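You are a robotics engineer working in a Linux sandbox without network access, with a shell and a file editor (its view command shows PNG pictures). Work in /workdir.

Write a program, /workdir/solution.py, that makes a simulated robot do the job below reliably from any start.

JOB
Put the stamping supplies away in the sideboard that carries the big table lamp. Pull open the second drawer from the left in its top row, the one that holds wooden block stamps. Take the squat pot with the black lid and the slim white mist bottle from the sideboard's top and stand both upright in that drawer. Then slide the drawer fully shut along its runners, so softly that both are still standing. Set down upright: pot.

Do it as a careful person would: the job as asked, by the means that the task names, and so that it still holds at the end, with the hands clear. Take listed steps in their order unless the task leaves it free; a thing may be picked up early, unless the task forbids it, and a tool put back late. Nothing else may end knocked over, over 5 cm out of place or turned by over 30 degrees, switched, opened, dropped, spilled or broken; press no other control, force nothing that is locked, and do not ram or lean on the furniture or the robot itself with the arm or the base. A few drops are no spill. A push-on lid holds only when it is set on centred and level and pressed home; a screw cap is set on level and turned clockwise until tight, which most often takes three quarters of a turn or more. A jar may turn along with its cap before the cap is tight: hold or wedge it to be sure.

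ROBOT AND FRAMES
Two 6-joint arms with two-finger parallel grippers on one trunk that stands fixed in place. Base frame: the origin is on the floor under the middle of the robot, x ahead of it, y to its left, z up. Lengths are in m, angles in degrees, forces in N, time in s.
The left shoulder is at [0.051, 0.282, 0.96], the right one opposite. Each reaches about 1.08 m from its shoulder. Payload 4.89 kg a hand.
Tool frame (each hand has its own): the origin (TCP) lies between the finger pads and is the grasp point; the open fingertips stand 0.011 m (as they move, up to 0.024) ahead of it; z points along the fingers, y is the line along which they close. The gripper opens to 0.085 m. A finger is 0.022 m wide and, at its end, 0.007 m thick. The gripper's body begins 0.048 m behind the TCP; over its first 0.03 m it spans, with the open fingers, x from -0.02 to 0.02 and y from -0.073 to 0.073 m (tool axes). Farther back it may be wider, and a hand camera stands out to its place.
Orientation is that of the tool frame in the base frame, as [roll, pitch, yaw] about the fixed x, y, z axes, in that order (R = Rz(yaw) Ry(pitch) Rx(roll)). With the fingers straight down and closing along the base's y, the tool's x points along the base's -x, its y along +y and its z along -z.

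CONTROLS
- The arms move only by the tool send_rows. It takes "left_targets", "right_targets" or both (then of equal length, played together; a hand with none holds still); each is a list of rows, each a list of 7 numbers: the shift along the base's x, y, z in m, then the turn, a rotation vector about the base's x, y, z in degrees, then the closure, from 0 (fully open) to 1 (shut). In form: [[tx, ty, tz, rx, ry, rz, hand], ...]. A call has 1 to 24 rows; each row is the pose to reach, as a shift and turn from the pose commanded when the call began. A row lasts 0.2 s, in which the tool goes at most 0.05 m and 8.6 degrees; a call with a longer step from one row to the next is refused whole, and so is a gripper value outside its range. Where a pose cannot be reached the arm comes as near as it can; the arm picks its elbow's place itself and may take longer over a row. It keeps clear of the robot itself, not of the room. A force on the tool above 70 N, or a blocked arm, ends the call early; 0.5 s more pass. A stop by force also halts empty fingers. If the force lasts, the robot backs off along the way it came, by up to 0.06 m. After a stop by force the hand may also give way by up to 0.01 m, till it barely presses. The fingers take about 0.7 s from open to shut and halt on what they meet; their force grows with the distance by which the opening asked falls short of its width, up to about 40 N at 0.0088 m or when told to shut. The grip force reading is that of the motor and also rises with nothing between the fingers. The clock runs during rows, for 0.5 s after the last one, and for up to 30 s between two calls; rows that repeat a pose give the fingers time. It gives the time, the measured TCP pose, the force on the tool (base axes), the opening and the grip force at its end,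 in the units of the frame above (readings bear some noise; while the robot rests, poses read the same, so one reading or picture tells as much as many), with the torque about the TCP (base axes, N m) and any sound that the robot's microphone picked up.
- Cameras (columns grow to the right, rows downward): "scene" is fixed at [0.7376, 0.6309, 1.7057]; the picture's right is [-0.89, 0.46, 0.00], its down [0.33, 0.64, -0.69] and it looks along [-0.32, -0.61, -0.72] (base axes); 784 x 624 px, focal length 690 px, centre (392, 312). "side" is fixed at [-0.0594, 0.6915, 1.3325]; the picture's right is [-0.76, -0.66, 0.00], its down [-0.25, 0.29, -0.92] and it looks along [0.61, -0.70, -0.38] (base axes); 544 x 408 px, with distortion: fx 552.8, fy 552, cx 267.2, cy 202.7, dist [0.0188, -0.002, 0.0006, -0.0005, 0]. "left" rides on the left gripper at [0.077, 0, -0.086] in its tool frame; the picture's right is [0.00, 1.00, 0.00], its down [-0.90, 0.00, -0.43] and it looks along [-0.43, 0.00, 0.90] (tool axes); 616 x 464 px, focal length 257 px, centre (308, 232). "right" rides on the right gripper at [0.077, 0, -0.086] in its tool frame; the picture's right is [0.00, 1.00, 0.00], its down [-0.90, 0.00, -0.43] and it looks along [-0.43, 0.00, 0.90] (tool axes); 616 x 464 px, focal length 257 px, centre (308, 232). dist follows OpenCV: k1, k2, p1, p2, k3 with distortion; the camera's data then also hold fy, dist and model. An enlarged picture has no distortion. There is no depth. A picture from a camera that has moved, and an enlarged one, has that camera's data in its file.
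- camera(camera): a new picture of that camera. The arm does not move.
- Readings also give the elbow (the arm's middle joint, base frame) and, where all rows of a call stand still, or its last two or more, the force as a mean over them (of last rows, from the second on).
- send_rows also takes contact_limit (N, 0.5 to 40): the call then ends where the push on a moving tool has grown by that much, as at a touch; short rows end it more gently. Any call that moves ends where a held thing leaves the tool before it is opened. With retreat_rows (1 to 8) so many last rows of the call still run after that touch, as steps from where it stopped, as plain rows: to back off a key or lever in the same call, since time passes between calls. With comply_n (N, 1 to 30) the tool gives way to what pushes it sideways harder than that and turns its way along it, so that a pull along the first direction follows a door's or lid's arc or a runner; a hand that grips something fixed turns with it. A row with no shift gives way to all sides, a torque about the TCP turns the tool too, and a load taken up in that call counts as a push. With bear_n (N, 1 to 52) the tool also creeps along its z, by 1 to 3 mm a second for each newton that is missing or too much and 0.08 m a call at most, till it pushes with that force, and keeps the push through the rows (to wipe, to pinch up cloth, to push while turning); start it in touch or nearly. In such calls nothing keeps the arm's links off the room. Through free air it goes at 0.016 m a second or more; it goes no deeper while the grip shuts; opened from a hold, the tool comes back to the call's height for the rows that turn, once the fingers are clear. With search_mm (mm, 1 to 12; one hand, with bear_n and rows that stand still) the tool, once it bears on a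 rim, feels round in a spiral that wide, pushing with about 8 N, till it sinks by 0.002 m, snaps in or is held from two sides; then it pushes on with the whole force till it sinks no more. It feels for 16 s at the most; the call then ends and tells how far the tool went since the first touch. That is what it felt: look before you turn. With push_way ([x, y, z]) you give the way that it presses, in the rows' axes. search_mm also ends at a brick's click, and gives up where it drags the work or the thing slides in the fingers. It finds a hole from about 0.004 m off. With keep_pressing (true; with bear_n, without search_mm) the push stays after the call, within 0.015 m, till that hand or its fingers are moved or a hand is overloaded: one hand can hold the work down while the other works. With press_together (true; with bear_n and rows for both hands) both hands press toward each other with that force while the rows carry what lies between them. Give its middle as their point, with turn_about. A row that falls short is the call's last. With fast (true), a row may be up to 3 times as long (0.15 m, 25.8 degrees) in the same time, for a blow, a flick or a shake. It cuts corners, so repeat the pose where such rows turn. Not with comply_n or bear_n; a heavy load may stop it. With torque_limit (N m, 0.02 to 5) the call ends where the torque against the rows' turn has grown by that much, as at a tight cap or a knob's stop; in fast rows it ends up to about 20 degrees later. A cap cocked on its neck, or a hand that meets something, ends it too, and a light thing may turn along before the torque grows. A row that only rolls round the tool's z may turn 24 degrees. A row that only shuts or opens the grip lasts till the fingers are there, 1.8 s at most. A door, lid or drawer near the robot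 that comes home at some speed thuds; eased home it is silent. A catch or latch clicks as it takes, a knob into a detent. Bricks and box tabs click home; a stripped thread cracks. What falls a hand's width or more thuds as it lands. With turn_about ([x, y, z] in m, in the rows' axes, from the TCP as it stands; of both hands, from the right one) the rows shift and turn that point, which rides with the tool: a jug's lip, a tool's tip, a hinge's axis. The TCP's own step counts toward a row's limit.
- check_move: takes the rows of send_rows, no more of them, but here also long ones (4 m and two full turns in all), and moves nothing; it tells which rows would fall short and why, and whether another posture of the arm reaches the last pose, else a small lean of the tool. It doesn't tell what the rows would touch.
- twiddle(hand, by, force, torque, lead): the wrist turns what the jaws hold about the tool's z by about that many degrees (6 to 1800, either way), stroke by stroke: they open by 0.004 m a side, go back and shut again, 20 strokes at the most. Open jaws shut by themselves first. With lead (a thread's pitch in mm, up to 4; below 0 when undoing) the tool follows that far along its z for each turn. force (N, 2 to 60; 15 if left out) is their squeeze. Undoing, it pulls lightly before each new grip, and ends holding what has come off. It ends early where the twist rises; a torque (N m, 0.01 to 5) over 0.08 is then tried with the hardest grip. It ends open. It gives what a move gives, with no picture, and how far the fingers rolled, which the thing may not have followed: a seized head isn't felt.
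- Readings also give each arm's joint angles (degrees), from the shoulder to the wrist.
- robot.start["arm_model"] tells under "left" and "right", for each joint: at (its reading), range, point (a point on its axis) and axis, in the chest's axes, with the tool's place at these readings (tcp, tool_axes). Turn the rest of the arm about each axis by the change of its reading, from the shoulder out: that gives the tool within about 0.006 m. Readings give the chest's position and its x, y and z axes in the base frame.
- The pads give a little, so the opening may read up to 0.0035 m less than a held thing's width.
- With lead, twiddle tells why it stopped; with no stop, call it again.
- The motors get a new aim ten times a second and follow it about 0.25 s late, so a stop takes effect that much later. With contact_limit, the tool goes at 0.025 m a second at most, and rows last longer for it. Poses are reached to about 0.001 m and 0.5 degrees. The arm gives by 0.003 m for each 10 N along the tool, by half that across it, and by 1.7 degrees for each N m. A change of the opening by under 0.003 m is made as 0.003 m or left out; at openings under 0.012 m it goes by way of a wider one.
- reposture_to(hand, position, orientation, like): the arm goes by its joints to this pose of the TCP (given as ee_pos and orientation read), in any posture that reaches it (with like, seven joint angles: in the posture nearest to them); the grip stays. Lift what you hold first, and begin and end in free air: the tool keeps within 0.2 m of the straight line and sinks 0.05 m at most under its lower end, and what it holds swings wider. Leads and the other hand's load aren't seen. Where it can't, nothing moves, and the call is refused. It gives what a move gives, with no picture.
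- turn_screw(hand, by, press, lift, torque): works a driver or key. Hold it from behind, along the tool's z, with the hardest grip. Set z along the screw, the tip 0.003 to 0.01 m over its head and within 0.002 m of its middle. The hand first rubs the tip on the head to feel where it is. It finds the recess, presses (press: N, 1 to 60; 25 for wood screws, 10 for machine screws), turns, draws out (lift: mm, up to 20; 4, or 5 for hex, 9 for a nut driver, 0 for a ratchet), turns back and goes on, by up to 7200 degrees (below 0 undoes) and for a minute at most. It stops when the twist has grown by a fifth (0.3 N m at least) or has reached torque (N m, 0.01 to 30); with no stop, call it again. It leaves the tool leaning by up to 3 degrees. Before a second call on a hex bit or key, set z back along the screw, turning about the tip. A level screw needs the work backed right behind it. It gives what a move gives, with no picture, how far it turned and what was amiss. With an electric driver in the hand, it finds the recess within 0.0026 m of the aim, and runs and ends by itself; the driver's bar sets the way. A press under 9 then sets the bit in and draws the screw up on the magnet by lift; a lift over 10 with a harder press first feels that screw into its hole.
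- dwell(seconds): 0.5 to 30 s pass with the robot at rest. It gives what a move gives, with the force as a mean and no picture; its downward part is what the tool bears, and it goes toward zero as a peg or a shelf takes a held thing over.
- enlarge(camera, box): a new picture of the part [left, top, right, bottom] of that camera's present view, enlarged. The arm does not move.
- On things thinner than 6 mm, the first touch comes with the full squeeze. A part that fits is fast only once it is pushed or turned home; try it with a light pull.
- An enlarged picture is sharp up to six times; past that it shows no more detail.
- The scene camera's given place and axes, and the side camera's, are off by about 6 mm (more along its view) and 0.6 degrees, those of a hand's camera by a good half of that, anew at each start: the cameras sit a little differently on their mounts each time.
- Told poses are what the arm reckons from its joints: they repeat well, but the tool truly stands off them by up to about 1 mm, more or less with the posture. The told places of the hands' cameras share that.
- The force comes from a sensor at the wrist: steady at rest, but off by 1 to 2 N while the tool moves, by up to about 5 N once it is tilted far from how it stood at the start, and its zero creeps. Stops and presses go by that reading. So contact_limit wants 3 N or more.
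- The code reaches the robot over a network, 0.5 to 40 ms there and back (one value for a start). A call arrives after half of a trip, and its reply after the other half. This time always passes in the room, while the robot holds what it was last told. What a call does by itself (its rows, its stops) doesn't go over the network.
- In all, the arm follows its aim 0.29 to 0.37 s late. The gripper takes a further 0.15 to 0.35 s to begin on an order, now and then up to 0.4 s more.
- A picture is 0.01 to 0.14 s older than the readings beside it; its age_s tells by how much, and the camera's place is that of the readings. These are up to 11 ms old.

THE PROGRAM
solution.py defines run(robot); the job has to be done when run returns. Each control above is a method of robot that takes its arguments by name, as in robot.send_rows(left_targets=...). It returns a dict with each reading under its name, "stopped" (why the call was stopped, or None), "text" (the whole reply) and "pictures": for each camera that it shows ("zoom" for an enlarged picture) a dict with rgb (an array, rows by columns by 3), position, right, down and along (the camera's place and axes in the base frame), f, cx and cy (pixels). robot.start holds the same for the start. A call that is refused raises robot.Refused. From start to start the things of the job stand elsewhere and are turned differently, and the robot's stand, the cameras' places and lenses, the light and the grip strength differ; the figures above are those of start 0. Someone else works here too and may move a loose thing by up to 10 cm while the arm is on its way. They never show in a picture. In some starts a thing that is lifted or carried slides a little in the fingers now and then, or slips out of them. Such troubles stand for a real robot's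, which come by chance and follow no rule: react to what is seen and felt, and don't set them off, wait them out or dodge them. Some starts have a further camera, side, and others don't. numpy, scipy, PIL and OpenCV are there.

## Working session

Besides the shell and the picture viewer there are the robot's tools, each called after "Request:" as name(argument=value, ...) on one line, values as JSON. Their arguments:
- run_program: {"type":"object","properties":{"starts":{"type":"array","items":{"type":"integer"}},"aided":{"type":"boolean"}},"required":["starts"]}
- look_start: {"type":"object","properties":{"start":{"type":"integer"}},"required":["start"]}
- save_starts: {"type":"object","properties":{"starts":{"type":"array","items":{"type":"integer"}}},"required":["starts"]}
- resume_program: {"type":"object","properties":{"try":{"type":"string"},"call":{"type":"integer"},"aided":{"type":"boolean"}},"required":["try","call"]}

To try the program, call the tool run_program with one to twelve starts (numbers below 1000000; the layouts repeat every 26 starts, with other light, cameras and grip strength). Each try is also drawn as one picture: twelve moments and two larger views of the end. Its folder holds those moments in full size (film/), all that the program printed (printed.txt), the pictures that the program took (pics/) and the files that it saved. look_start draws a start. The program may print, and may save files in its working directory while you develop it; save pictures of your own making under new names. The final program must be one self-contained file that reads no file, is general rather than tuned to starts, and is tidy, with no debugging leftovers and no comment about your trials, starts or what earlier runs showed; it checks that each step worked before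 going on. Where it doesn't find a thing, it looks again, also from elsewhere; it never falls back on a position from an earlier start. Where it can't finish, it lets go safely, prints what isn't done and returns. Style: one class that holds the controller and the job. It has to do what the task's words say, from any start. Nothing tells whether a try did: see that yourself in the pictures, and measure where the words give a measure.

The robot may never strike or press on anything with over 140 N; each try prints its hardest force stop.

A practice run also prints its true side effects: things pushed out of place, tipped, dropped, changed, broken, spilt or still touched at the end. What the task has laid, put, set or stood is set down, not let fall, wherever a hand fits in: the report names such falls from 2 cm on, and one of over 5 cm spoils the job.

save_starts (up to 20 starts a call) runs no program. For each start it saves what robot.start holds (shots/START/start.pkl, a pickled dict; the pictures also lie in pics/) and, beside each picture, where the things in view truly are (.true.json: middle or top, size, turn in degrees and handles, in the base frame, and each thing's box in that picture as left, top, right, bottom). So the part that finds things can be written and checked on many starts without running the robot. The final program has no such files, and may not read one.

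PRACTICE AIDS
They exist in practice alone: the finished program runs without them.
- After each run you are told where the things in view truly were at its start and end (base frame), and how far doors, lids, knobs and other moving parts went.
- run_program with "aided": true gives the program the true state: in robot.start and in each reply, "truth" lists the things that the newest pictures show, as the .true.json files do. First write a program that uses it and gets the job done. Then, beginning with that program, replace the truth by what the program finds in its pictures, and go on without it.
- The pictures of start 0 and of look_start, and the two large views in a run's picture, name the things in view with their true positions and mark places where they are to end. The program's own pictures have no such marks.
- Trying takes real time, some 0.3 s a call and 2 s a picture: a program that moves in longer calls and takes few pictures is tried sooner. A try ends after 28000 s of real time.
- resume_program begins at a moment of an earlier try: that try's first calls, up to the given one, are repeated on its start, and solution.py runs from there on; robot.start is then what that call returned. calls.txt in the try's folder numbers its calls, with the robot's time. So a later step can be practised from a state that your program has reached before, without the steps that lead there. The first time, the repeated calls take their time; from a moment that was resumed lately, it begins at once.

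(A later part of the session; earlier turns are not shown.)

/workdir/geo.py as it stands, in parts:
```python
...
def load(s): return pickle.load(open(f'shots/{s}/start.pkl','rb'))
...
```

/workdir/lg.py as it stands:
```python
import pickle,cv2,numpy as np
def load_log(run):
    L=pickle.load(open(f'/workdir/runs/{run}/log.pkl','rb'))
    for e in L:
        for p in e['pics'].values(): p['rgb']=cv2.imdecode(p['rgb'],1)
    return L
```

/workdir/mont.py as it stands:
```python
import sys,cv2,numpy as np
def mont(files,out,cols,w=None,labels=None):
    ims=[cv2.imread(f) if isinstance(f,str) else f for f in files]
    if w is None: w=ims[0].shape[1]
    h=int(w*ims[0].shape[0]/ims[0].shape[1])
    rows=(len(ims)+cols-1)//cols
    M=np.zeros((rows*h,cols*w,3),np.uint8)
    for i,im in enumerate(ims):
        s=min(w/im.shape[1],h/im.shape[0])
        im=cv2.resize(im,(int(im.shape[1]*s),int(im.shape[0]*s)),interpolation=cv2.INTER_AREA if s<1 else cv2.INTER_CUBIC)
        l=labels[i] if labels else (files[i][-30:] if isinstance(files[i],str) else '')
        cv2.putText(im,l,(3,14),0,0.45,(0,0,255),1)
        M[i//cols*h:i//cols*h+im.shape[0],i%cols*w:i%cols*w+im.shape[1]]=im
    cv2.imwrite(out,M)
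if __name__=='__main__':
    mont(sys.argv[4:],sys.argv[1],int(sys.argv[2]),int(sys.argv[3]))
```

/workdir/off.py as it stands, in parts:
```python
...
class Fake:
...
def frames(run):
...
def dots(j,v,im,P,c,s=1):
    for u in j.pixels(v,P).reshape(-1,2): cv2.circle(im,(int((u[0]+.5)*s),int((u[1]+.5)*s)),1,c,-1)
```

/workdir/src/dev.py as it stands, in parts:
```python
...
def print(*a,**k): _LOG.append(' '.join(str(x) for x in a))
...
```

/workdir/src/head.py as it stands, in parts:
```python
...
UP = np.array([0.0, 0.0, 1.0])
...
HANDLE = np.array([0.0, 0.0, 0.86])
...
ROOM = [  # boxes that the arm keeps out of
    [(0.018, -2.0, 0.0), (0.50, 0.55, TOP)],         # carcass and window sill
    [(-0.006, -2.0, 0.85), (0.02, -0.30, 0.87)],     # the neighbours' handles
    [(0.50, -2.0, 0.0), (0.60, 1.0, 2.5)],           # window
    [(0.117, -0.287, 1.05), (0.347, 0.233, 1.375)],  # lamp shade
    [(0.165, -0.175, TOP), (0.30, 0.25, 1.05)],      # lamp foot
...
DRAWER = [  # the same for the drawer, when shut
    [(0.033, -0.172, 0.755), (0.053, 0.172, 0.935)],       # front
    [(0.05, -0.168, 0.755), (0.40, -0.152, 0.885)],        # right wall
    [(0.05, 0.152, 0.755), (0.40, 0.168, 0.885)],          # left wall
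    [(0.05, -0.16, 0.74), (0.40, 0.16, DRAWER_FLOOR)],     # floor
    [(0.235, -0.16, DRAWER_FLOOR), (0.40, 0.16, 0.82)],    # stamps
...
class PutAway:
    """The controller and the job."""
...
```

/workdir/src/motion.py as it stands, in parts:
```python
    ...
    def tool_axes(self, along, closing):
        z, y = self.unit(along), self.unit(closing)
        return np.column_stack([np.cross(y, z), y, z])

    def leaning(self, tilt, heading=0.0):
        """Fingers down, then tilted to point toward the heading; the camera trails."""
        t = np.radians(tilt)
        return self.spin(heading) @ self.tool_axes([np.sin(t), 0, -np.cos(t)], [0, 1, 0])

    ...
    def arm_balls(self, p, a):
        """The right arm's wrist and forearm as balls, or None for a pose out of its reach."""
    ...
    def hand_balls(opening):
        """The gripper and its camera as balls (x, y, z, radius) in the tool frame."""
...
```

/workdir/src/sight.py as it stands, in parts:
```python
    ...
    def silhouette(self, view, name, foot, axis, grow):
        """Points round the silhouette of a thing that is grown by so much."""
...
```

```bash
cd /workdir && cat > t13.py <<'E'
from off import *
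j=PutAway(Fake({}));j.opened=.2415
for H,x,z in(((.608,.282),-.0964,.8281),((.558,.332),-.0952,.8266),((.558,.282),-.0963,.8333),((.608,.282),-.0962,.8732)):
    j.origin=np.array([*H,0]);B=j.arm_balls(np.array([x,.015,z]),j.leaning(45,80))
    boxes=np.vstack([ROOM,np.array(DRAWER)-[j.opened,0,0]])
    c=B[:,None,:3];g=np.linalg.norm(np.maximum(np.maximum(boxes[:,0]-c,c-boxes[:,1]),0),axis=2)-B[:,3:]
    print(H);print(np.c_[B,g.min(1),g.argmin(1)][:5])
E
python3 t13.py; grep -c leant runs/00[678]*/log.txt; cat runs/008_start14/calls.txt | sed -n 78,84p | cut -c1-150; ls runs/008_start14/film
```

```text
(0.608, 0.282)
[[-0.1286 -0.1674  1.0134  0.055   0.0437  7.    ]
 [-0.1953 -0.1943  0.9377  0.055  -0.0326  7.    ]
 [-0.1412 -0.2559  0.9377  0.045   0.0513  7.    ]
 [-0.0937 -0.31    0.9377  0.058   0.0528  1.    ]
 [-0.1372 -0.3415  0.9951  0.048   0.1136  0.    ]]
(0.558, 0.332)
[[-0.1274 -0.1674  1.0119  0.055   0.0432  7.    ]
 [-0.188  -0.1994  0.9334  0.055  -0.0276  7.    ]
 [-0.128  -0.2552  0.9334  0.045   0.0548  8.    ]
 [-0.0752 -0.3042  0.9334  0.058   0.0352  0.    ]
 [-0.1162 -0.3411  0.9894  0.048   0.0919  0.    ]]
(0.558, 0.282)
[[-0.1285 -0.1674  1.0186  0.055   0.0479  7.    ]
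 [-0.1922 -0.1969  0.9414  0.055  -0.0293  7.    ]
 [-0.135  -0.2557  0.9414  0.045   0.0545  7.    ]
 [-0.0848 -0.3073  0.9414  0.058   0.0448  0.    ]
 [-0.1245 -0.339   1.0014  0.048   0.1035  0.    ]]
(0.608, 0.282)
[[-0.1284 -0.1674  1.0585  0.055   0.0823  7.    ]
 [-0.1951 -0.1942  0.9828  0.055  -0.0023  7.    ]
 [-0.141  -0.2559  0.9828  0.045   0.0626  7.    ]
 [-0.0935 -0.31    0.9828  0.058   0.0583  0.    ]
 [-0.1402 -0.3443  1.036   0.048   0.132   0.    ]]
runs/006_start3/log.txt:0
runs/007_start0/log.txt:0
runs/007_start1/log.txt:0
runs/007_start10/log.txt:0
runs/007_start12/log.txt:0
runs/007_start14/log.txt:0
runs/007_start23/log.txt:0
runs/007_start6/log.txt:0
runs/007_start9/log.txt:0
runs/008_start1/log.txt:0
runs/008_start10/log.txt:1
runs/008_start14/log.txt:3
runs/008_start9/log.txt:0
78 126.7 s send_rows
79 126.8 s camera
80 130.9 s send_rows
81 131.0 s camera
82 132.4 s send_rows
83 135.6 s send_rows
84 137.1 s send_rows
00_0s.png
01_11s.png
02_24s.png
03_46s.png
04_61s.png
05_73s.png
06_85s.png
07_97s.png
08_112s.png
09_136s.png
10_155s.png
11_165s.png
```

```bash
cd /workdir && grep -n leant runs/008_start1[04]/log.txt | cut -c1-250; python3 mont.py v/a.png 2 900 runs/008_start14/film/09_136s.png runs/008_start10/film/09_140s.png
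```

```text
runs/008_start10/log.txt:80:# 92 t 161.2 r 20 [ 0.0008 -0.0002  0.8596] F [0.1, 0.9, 0.8] w 0.0115 q [45, 58, 0, 78, 198, 79, 120] ['the right forearm leant on something, up to 10 N', 'heard: thud', "stopped in row 12 (right hand): the force on the t
runs/008_start14/log.txt:70:# 80 t 130.9 r 21 [-0.0964  0.0146  0.8281] F [1.0, 0.8, 1.5] w 0.0392 q [41, 51, 0, 85, 175, 63, -29] ['the right forearm leant on something, up to 17 N', "stopped in row 18 (right hand): the force on the tool changed by 
runs/008_start14/log.txt:72:# 82 t 132.4 r 1 [-0.0972  0.0145  0.8281] F [1.0, 0.8, 1.4] w 0.0651 q [41, 51, 0, 85, 175, 63, -29] ['the right forearm leant on something, up to 5 N']
runs/008_start14/log.txt:73:# 83 t 135.6 r 13 [-0.097   0.0149  1.1002] F [0.8, 0.3, 0.8] w 0.0651 q [41, 31, 0, 74, 144, 63, -29] ['the right forearm leant on something, up to 5 N']
```

View /workdir/v/a.png

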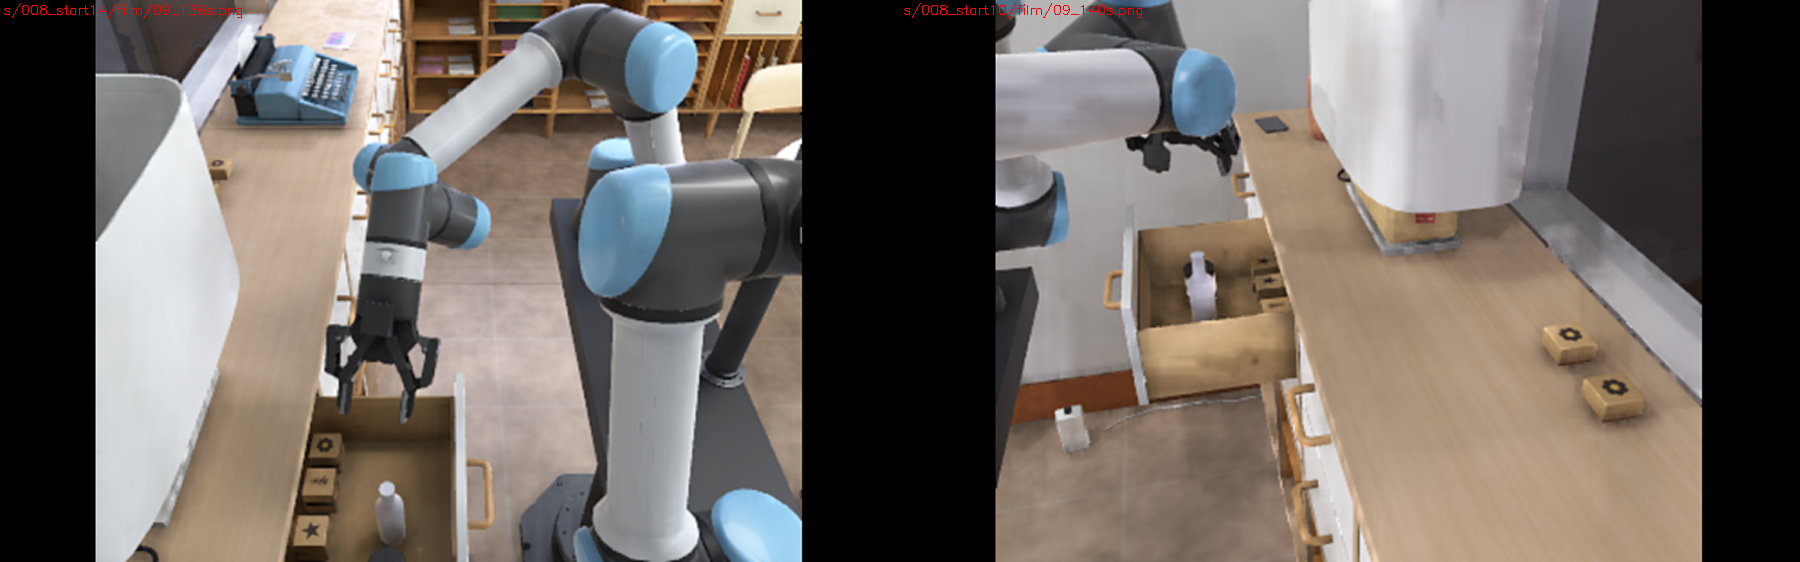

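```bash
cd /workdir && grep -h -B2 -A1 "^shut" runs/00[78]*/log.txt | cut -c1-200 | grep -v "^--" | awk 'NR%4==2||NR%4==3' | head -30; grep thud runs/00[78]*/log.txt | cut -c1-60; cat > t13.py <<'E'
from off import *
j=PutAway(Fake({}))
def hp(pitch,slant):
    pitch, slant = np.radians([pitch, slant])
    front = np.array([np.cos(pitch), 0, -np.sin(pitch)])
    return j.tool_axes(np.cos(slant) * front + [0, np.sin(slant), 0],[np.sin(pitch), 0, np.cos(pitch)])
for H in((.558,.332),(.508,.332),(.608,.332),(.508,.232),(.608,.232)):
    j.origin=np.array([*H,0]);B=j.arm_balls(HANDLE,hp(45,47))
    boxes=np.vstack([ROOM,np.array(DRAWER)-[j.opened,0,0]])
    c=B[:,None,:3];g=np.linalg.norm(np.maximum(np.maximum(boxes[:,0]-c,c-boxes[:,1]),0),axis=2)-B[:,3:]
    print(H);print(np.c_[B,g.min(1),g.argmin(1)][:5])
E
python3 t13.py
```

```text
# 77 t 140.3 r 20 [0.001  0.0002 0.8595] F [1.2, 0.0, 2.9] w 0.0117 q [39, 57, 0, 81, 198, 74, 117] ['heard: thud', "stopped in row 12 (right hand): the force on the tool changed by as much as was ask
shut 0.0007000000000000339
# 94 t 161.0 r 20 [0.0006 0.     0.8602] F [-2.8, 1.4, 2.0] w 0.0115 q [39, 57, 0, 81, 198, 74, 117] ['heard: thud', "stopped in row 12 (right hand): the force on the tool changed by as much as was as
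shut 0.00019999999999997797
# 77 t 137.1 r 20 [0.     0.0006 0.8593] F [0.6, -4.9, 1.4] w 0.0115 q [41, 49, 0, 101, 211, 76, 118] ['heard: thud', "stopped in row 12 (right hand): the force on the tool changed by as much as was a
shut 9.999999999998899e-05
# 110 t 177.7 r 20 [0.0007 0.     0.8599] F [-0.7, 1.1, 1.9] w 0.0116 q [39, 57, 0, 81, 198, 74, 117] ['heard: thud', "stopped in row 12 (right hand): the force on the tool changed by as much as was a
shut 0.0007000000000000339
# 77 t 132.2 r 20 [ 0.0011 -0.0002  0.8593] F [-1.5, -3.4, -1.2] w 0.0116 q [39, 58, 0, 81, 199, 74, 117] ['heard: thud', "stopped in row 12 (right hand): the force on the tool changed by as much as w
shut 0.0010000000000000009
# 77 t 133.0 r 20 [0.0009 0.     0.8593] F [-2.0, -1.6, -1.8] w 0.0116 q [41, 55, 0, 87, 202, 76, 118] ["stopped in row 12 (right hand): the force on the tool changed by as much as was asked; the comm
shut 0.0008999999999999009
# 109 t 175.8 r 20 [ 0.0001 -0.0004  0.8603] F [2.0, -0.9, 0.9] w 0.0118 q [42, 55, 0, 87, 202, 77, 118] ["stopped in row 12 (right hand): the force on the tool changed by as much as was asked; the co
shut 0.0006000000000000449
# 77 t 141.7 r 20 [0.0008 0.0002 0.8603] F [-3.8, 0.1, 1.7] w 0.0115 q [39, 57, 0, 81, 198, 74, 117] ["stopped in row 12 (right hand): the force on the tool changed by as much as was asked; the comman
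shut 9.999999999998899e-05
# 92 t 161.2 r 20 [ 0.0008 -0.0002  0.8596] F [0.1, 0.9, 0.8] w 0.0115 q [45, 58, 0, 78, 198, 79, 120] ['the right forearm leant on something, up to 10 N', 'heard: thud', "stopped in row 12 (right han
shut 0.0005999999999999339
# 94 t 160.2 r 20 [0.0004 0.0002 0.8601] F [-0.6, 1.3, 1.6] w 0.0116 q [39, 57, 0, 81, 198, 74, 117] ['heard: thud', "stopped in row 12 (right hand): the force on the tool changed by as much as was as
shut 0.0008000000000000229
# 77 t 137.6 r 20 [ 0.0003 -0.0001  0.8603] F [2.3, -0.3, 1.2] w 0.0118 q [41, 55, 0, 87, 202, 76, 118] ['heard: thud', "stopped in row 12 (right hand): the force on the tool changed by as much as was
shut 0.0
runs/007_start0/log.txt:# 77 t 140.3 r 20 [0.001  0.0002 0.8
runs/007_start1/log.txt:# 94 t 161.0 r 20 [0.0006 0.     0.8
runs/007_start12/log.txt:# 77 t 137.1 r 20 [0.     0.0006 0.
runs/007_start14/log.txt:# 110 t 177.7 r 20 [0.0007 0.     0
runs/007_start23/log.txt:# 77 t 132.2 r 20 [ 0.0011 -0.0002 
runs/008_start10/log.txt:# 92 t 161.2 r 20 [ 0.0008 -0.0002 
runs/008_start14/log.txt:# 94 t 160.2 r 20 [0.0004 0.0002 0.
runs/008_start9/log.txt:# 77 t 137.6 r 20 [ 0.0003 -0.0001  
(0.558, 0.332)
[[-0.1263 -0.1916  0.9863  0.055   0.0939  0.    ]
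 [-0.1618 -0.2012  0.8895  0.055   0.1248  0.    ]
 [-0.1036 -0.2589  0.8895  0.045   0.0627  1.    ]
 [-0.0524 -0.3096  0.8895  0.058  -0.0076  1.    ]
 [-0.0932 -0.3436  0.9475  0.048   0.0632  0.    ]]
(0.508, 0.332)
[[-0.1263 -0.1916  0.9863  0.055   0.0939  0.    ]
 [-0.1602 -0.2034  0.8893  0.055   0.1232  0.    ]
 [-0.0989 -0.2578  0.8893  0.045   0.0588  1.    ]
 [-0.045  -0.3056  0.8893  0.058  -0.0145  1.    ]
 [-0.0815 -0.3392  0.9503  0.048   0.0515  0.    ]]
(0.608, 0.332)
[[-0.1263 -0.1916  0.9863  0.055   0.0939  0.    ]
 [-0.1633 -0.1992  0.8897  0.055   0.1263  0.    ]
 [-0.108  -0.2598  0.8897  0.045   0.0664  1.    ]
 [-0.0595 -0.3129  0.8897  0.058  -0.001   1.    ]
 [-0.1046 -0.3473  0.9441  0.048   0.0746  0.    ]]
(0.508, 0.232)
[[-0.1263 -0.1916  0.9863  0.055   0.0939  0.    ]
 [-0.1636 -0.1987  0.8898  0.055   0.1266  0.    ]
 [-0.109  -0.2599  0.8898  0.045   0.0673  1.    ]
 [-0.0611 -0.3137  0.8898  0.058   0.0006  1.    ]
 [-0.0926 -0.335   0.9585  0.048   0.0629  0.    ]]
(0.608, 0.232)
[[-0.1263 -0.1916  0.9863  0.055   0.0939  0.    ]
 [-0.1667 -0.1944  0.8905  0.055   0.1297  0.    ]
 [-0.1188 -0.261   0.8905  0.045   0.0761  1.    ]
 [-0.0768 -0.3195  0.8905  0.058   0.0157  1.    ]
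 [-0.1172 -0.3424  0.9539  0.048   0.0873  0.    ]]
```

```bash
cd /workdir && cat > t13.py <<'E'
from off import *
j=PutAway(Fake({}))
def hp(pitch,slant):
    pitch, slant = np.radians([pitch, slant])
    front = np.array([np.cos(pitch), 0, -np.sin(pitch)])
    return j.tool_axes(np.cos(slant) * front + [0, np.sin(slant), 0],[np.sin(pitch), 0, np.cos(pitch)])
def gap(B,boxes):
    c=B[:,None,:3];return (np.linalg.norm(np.maximum(np.maximum(boxes[:,0]-c,c-boxes[:,1]),0),axis=2)-B[:,3:]).min()
for pitch in(25,35,45,55,60):
  row=[]
  for slant in(25,32,37,42,47):
    a=hp(pitch,slant);ca=[];cr=[];xm=[]
    for H in((.508,.332),(.608,.332),(.508,.232),(.608,.232)):
        j.origin=np.array([*H,0]);B=j.arm_balls(HANDLE,a);B2=j.arm_balls(HANDLE-[.24,0,0]-.04*a[:,2],a)
        if B is None or B2 is None: ca.append(-1);continue
        ca.append(gap(B,np.array(ROOM)));cr.append(gap(B2+[*H,0,0],np.array([[(-.2,-.6,0),(.175,.6,.8)],[(-.12,-.05,0),(-.03,.05,2)],[(-.05,-.3,.8),(.12,-.2,1.03)]])))
    own=j.hand_balls(.03);hb=np.column_stack([HANDLE+own[:,:3]@a.T,own[:,3]])
    row.append(f'{min(ca)*1e3:4.0f} rob{min(cr)*1e3:4.0f} hand{gap(hb[:10],np.array(ROOM))*1e3:3.0f}')
  print(pitch,' | '.join(row))
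E
python3 t13.py; sed -n 1,22p runs/008_start10/log.txt | cut -c1-200
```

```text
25   64 rob -13 hand  4 |   48 rob   0 hand  4 |   31 rob   6 hand  4 |   14 rob  -1 hand  5 |    0 rob  -9 hand  5
35   55 rob   3 hand  8 |   37 rob  16 hand  8 |   20 rob  28 hand  8 |    4 rob  35 hand  9 |   -9 rob  23 hand  9
45   40 rob  26 hand 12 |   31 rob  38 hand 13 |   18 rob  48 hand 13 |    1 rob  59 hand 13 |  -14 rob  54 hand 14
55   24 rob  54 hand 17 |   13 rob  64 hand 17 |    7 rob  72 hand 17 |   -0 rob  82 hand 18 |   -8 rob  80 hand 16
60   19 rob  70 hand 19 |    6 rob  78 hand 19 |   -2 rob  86 hand 19 |   -9 rob  92 hand 18 |  -16 rob  88 hand 14
# 1 t 2.4 l 7 [0.3598 0.4498 1.2692] F [-0.1, -0.1, 0.4] w 0.0853 q [-41, -35, 0, 98, 74, 80, -40] 
# 3 t 6.5 l 17 [0.15   0.7206 1.301 ] F [0.2, -0.5, -0.3] w 0.0853 q [-98, -22, 0, 83, 61, 90, -28] 
clear 0.02558396046610459 -0.008334473306657403
# 4 t 11.8 r 23 [-0.0385 -0.0587  0.8986] F [0.8, 0.2, 1.2] w 0.034 q [44, 48, 0, 94, 203, 79, 120] 
# 6 t 15.8 r 9 [-0.0002  0.0003  0.8596] F [0.0, 1.7, 0.4] w 0.034 q [45, 58, 0, 78, 198, 80, 120] 
# 7 t 17.1 r 1 [0.0002 0.0002 0.86  ] F [2.7, 1.8, 2.2] w 0.0115 q [45, 58, 0, 78, 198, 80, 120] 
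# 8 t 18.4 r 3 [0.0001 0.0002 0.86  ] F [11.6, 4.8, 1.3] w 0.0115 q [45, 58, 0, 78, 198, 80, 120] 
# 9 t 19.7 r 3 [-0.0049  0.0003  0.8601] F [13.5, 3.5, 0.6] w 0.0115 q [45, 58, 0, 79, 198, 80, 120] 
# 10 t 24.8 r 22 [-0.2402  0.0005  0.8602] F [13.3, 3.1, 1.8] w 0.0115 q [63, 50, 0, 98, 210, 96, 129] 
opened 0.2404
# 11 t 26.9 r 1 [-0.2403  0.0005  0.8602] F [1.7, 0.6, 0.9] w 0.0345 q [63, 50, 0, 98, 210, 96, 129] 
# 12 t 32.4 r 24 [-0.1624 -0.0779  1.0906] F [2.2, 0.7, 0.7] w 0.0345 q [45, 19, 0, 94, 153, 66, 41] 
# 13 t 35.1 r 10 [-0.0899 -0.0993  1.1003] F [0.7, 0.8, 0.9] w 0.0345 q [44, 24, 0, 75, 122, 79, -23] 
# 14 t 36.6 r 1 [-0.0898 -0.0994  1.1002] F [0.8, 0.2, 0.6] w 0.0853 q [44, 24, 0, 75, 122, 79, -23] 
# 16 t 41.2 r 19 [ 0.0498 -0.6001  1.2697] F [-1.2, 0.9, -0.4] w 0.0853 q [2, -3, 0, 84, 105, 90, 2] 
pot az 0 clear 0.023735280483018432
# 18 t 43.4 r 7 [ 0.1727 -0.5771  1.1351] F [-1.6, -0.4, -1.0] w 0.0853 q [4, 13, 0, 85, 124, 91, 3] 
# 20 t 45.7 r 8 [ 0.2222 -0.5775  1.0285] F [-0.3, 0.7, 0.0] w 0.0853 q [3, 23, 0, 87, 136, 91, 3] 
# 22 t 48.2 r 5 [ 0.2407 -0.5767  0.9881] F [-1.5, -0.9, -0.1] w 0.0853 q [3, 28, 0, 86, 139, 91, 3] 
# 24 t 50.7 r 1 [ 0.2407 -0.5768  0.9882] F [-0.9, -0.7, 0.3] w 0.0535 q [3, 28, 0, 86, 139, 91, 3] 
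lift 0.155 -1.0 place -1.0 -0.0076256396540599
# 26 t 52.8 r 9 [ 0.2408 -0.5772  1.122 ] F [-0.5, 0.3, -0.8] w 0.0147 q [3, 23, 0, 74, 122, 91, 3] ['stopped in row 8 (right hand): the held thing left the tool; the commanded pose is now the measure
```

```bash
cd /workdir && cat > t14.py <<'E'
from off import *
rows=pickle.load(open('v/rows.pkl','rb'))
want={('007_start10',61),('006_start3',28),('007_start23',23),('007_start14',32),('007_start14',38),('008_start14',21),('008_start9',69),('007_start23',46),('007_start14',15),('007_start1',48),('008_start10',36),('007_start9',55)}
ims=[];lab=[]
for r in sorted({w[0] for w in want}):
    for e,h,j,v in frames(r):
        if (r,e['n']) in want:
            im=v.bgr.copy();l=f'{r} {e["n"]}'
            for x in rows:
                if x[0]==r and x[1]==e['n']:
                    dots(j,v,im,j.silhouette(v,x[2],x[12][None],UP[None],0),(0,0,255) if x[2]=='pot' else (0,200,0));l+=f' {x[2]} {x[7]:.2f}'
            ims.append(im[:400]);lab.append(l)
mont(ims,'v/a.png',3,616,lab)
E
python3 t14.py
```

```text
(no output)
```

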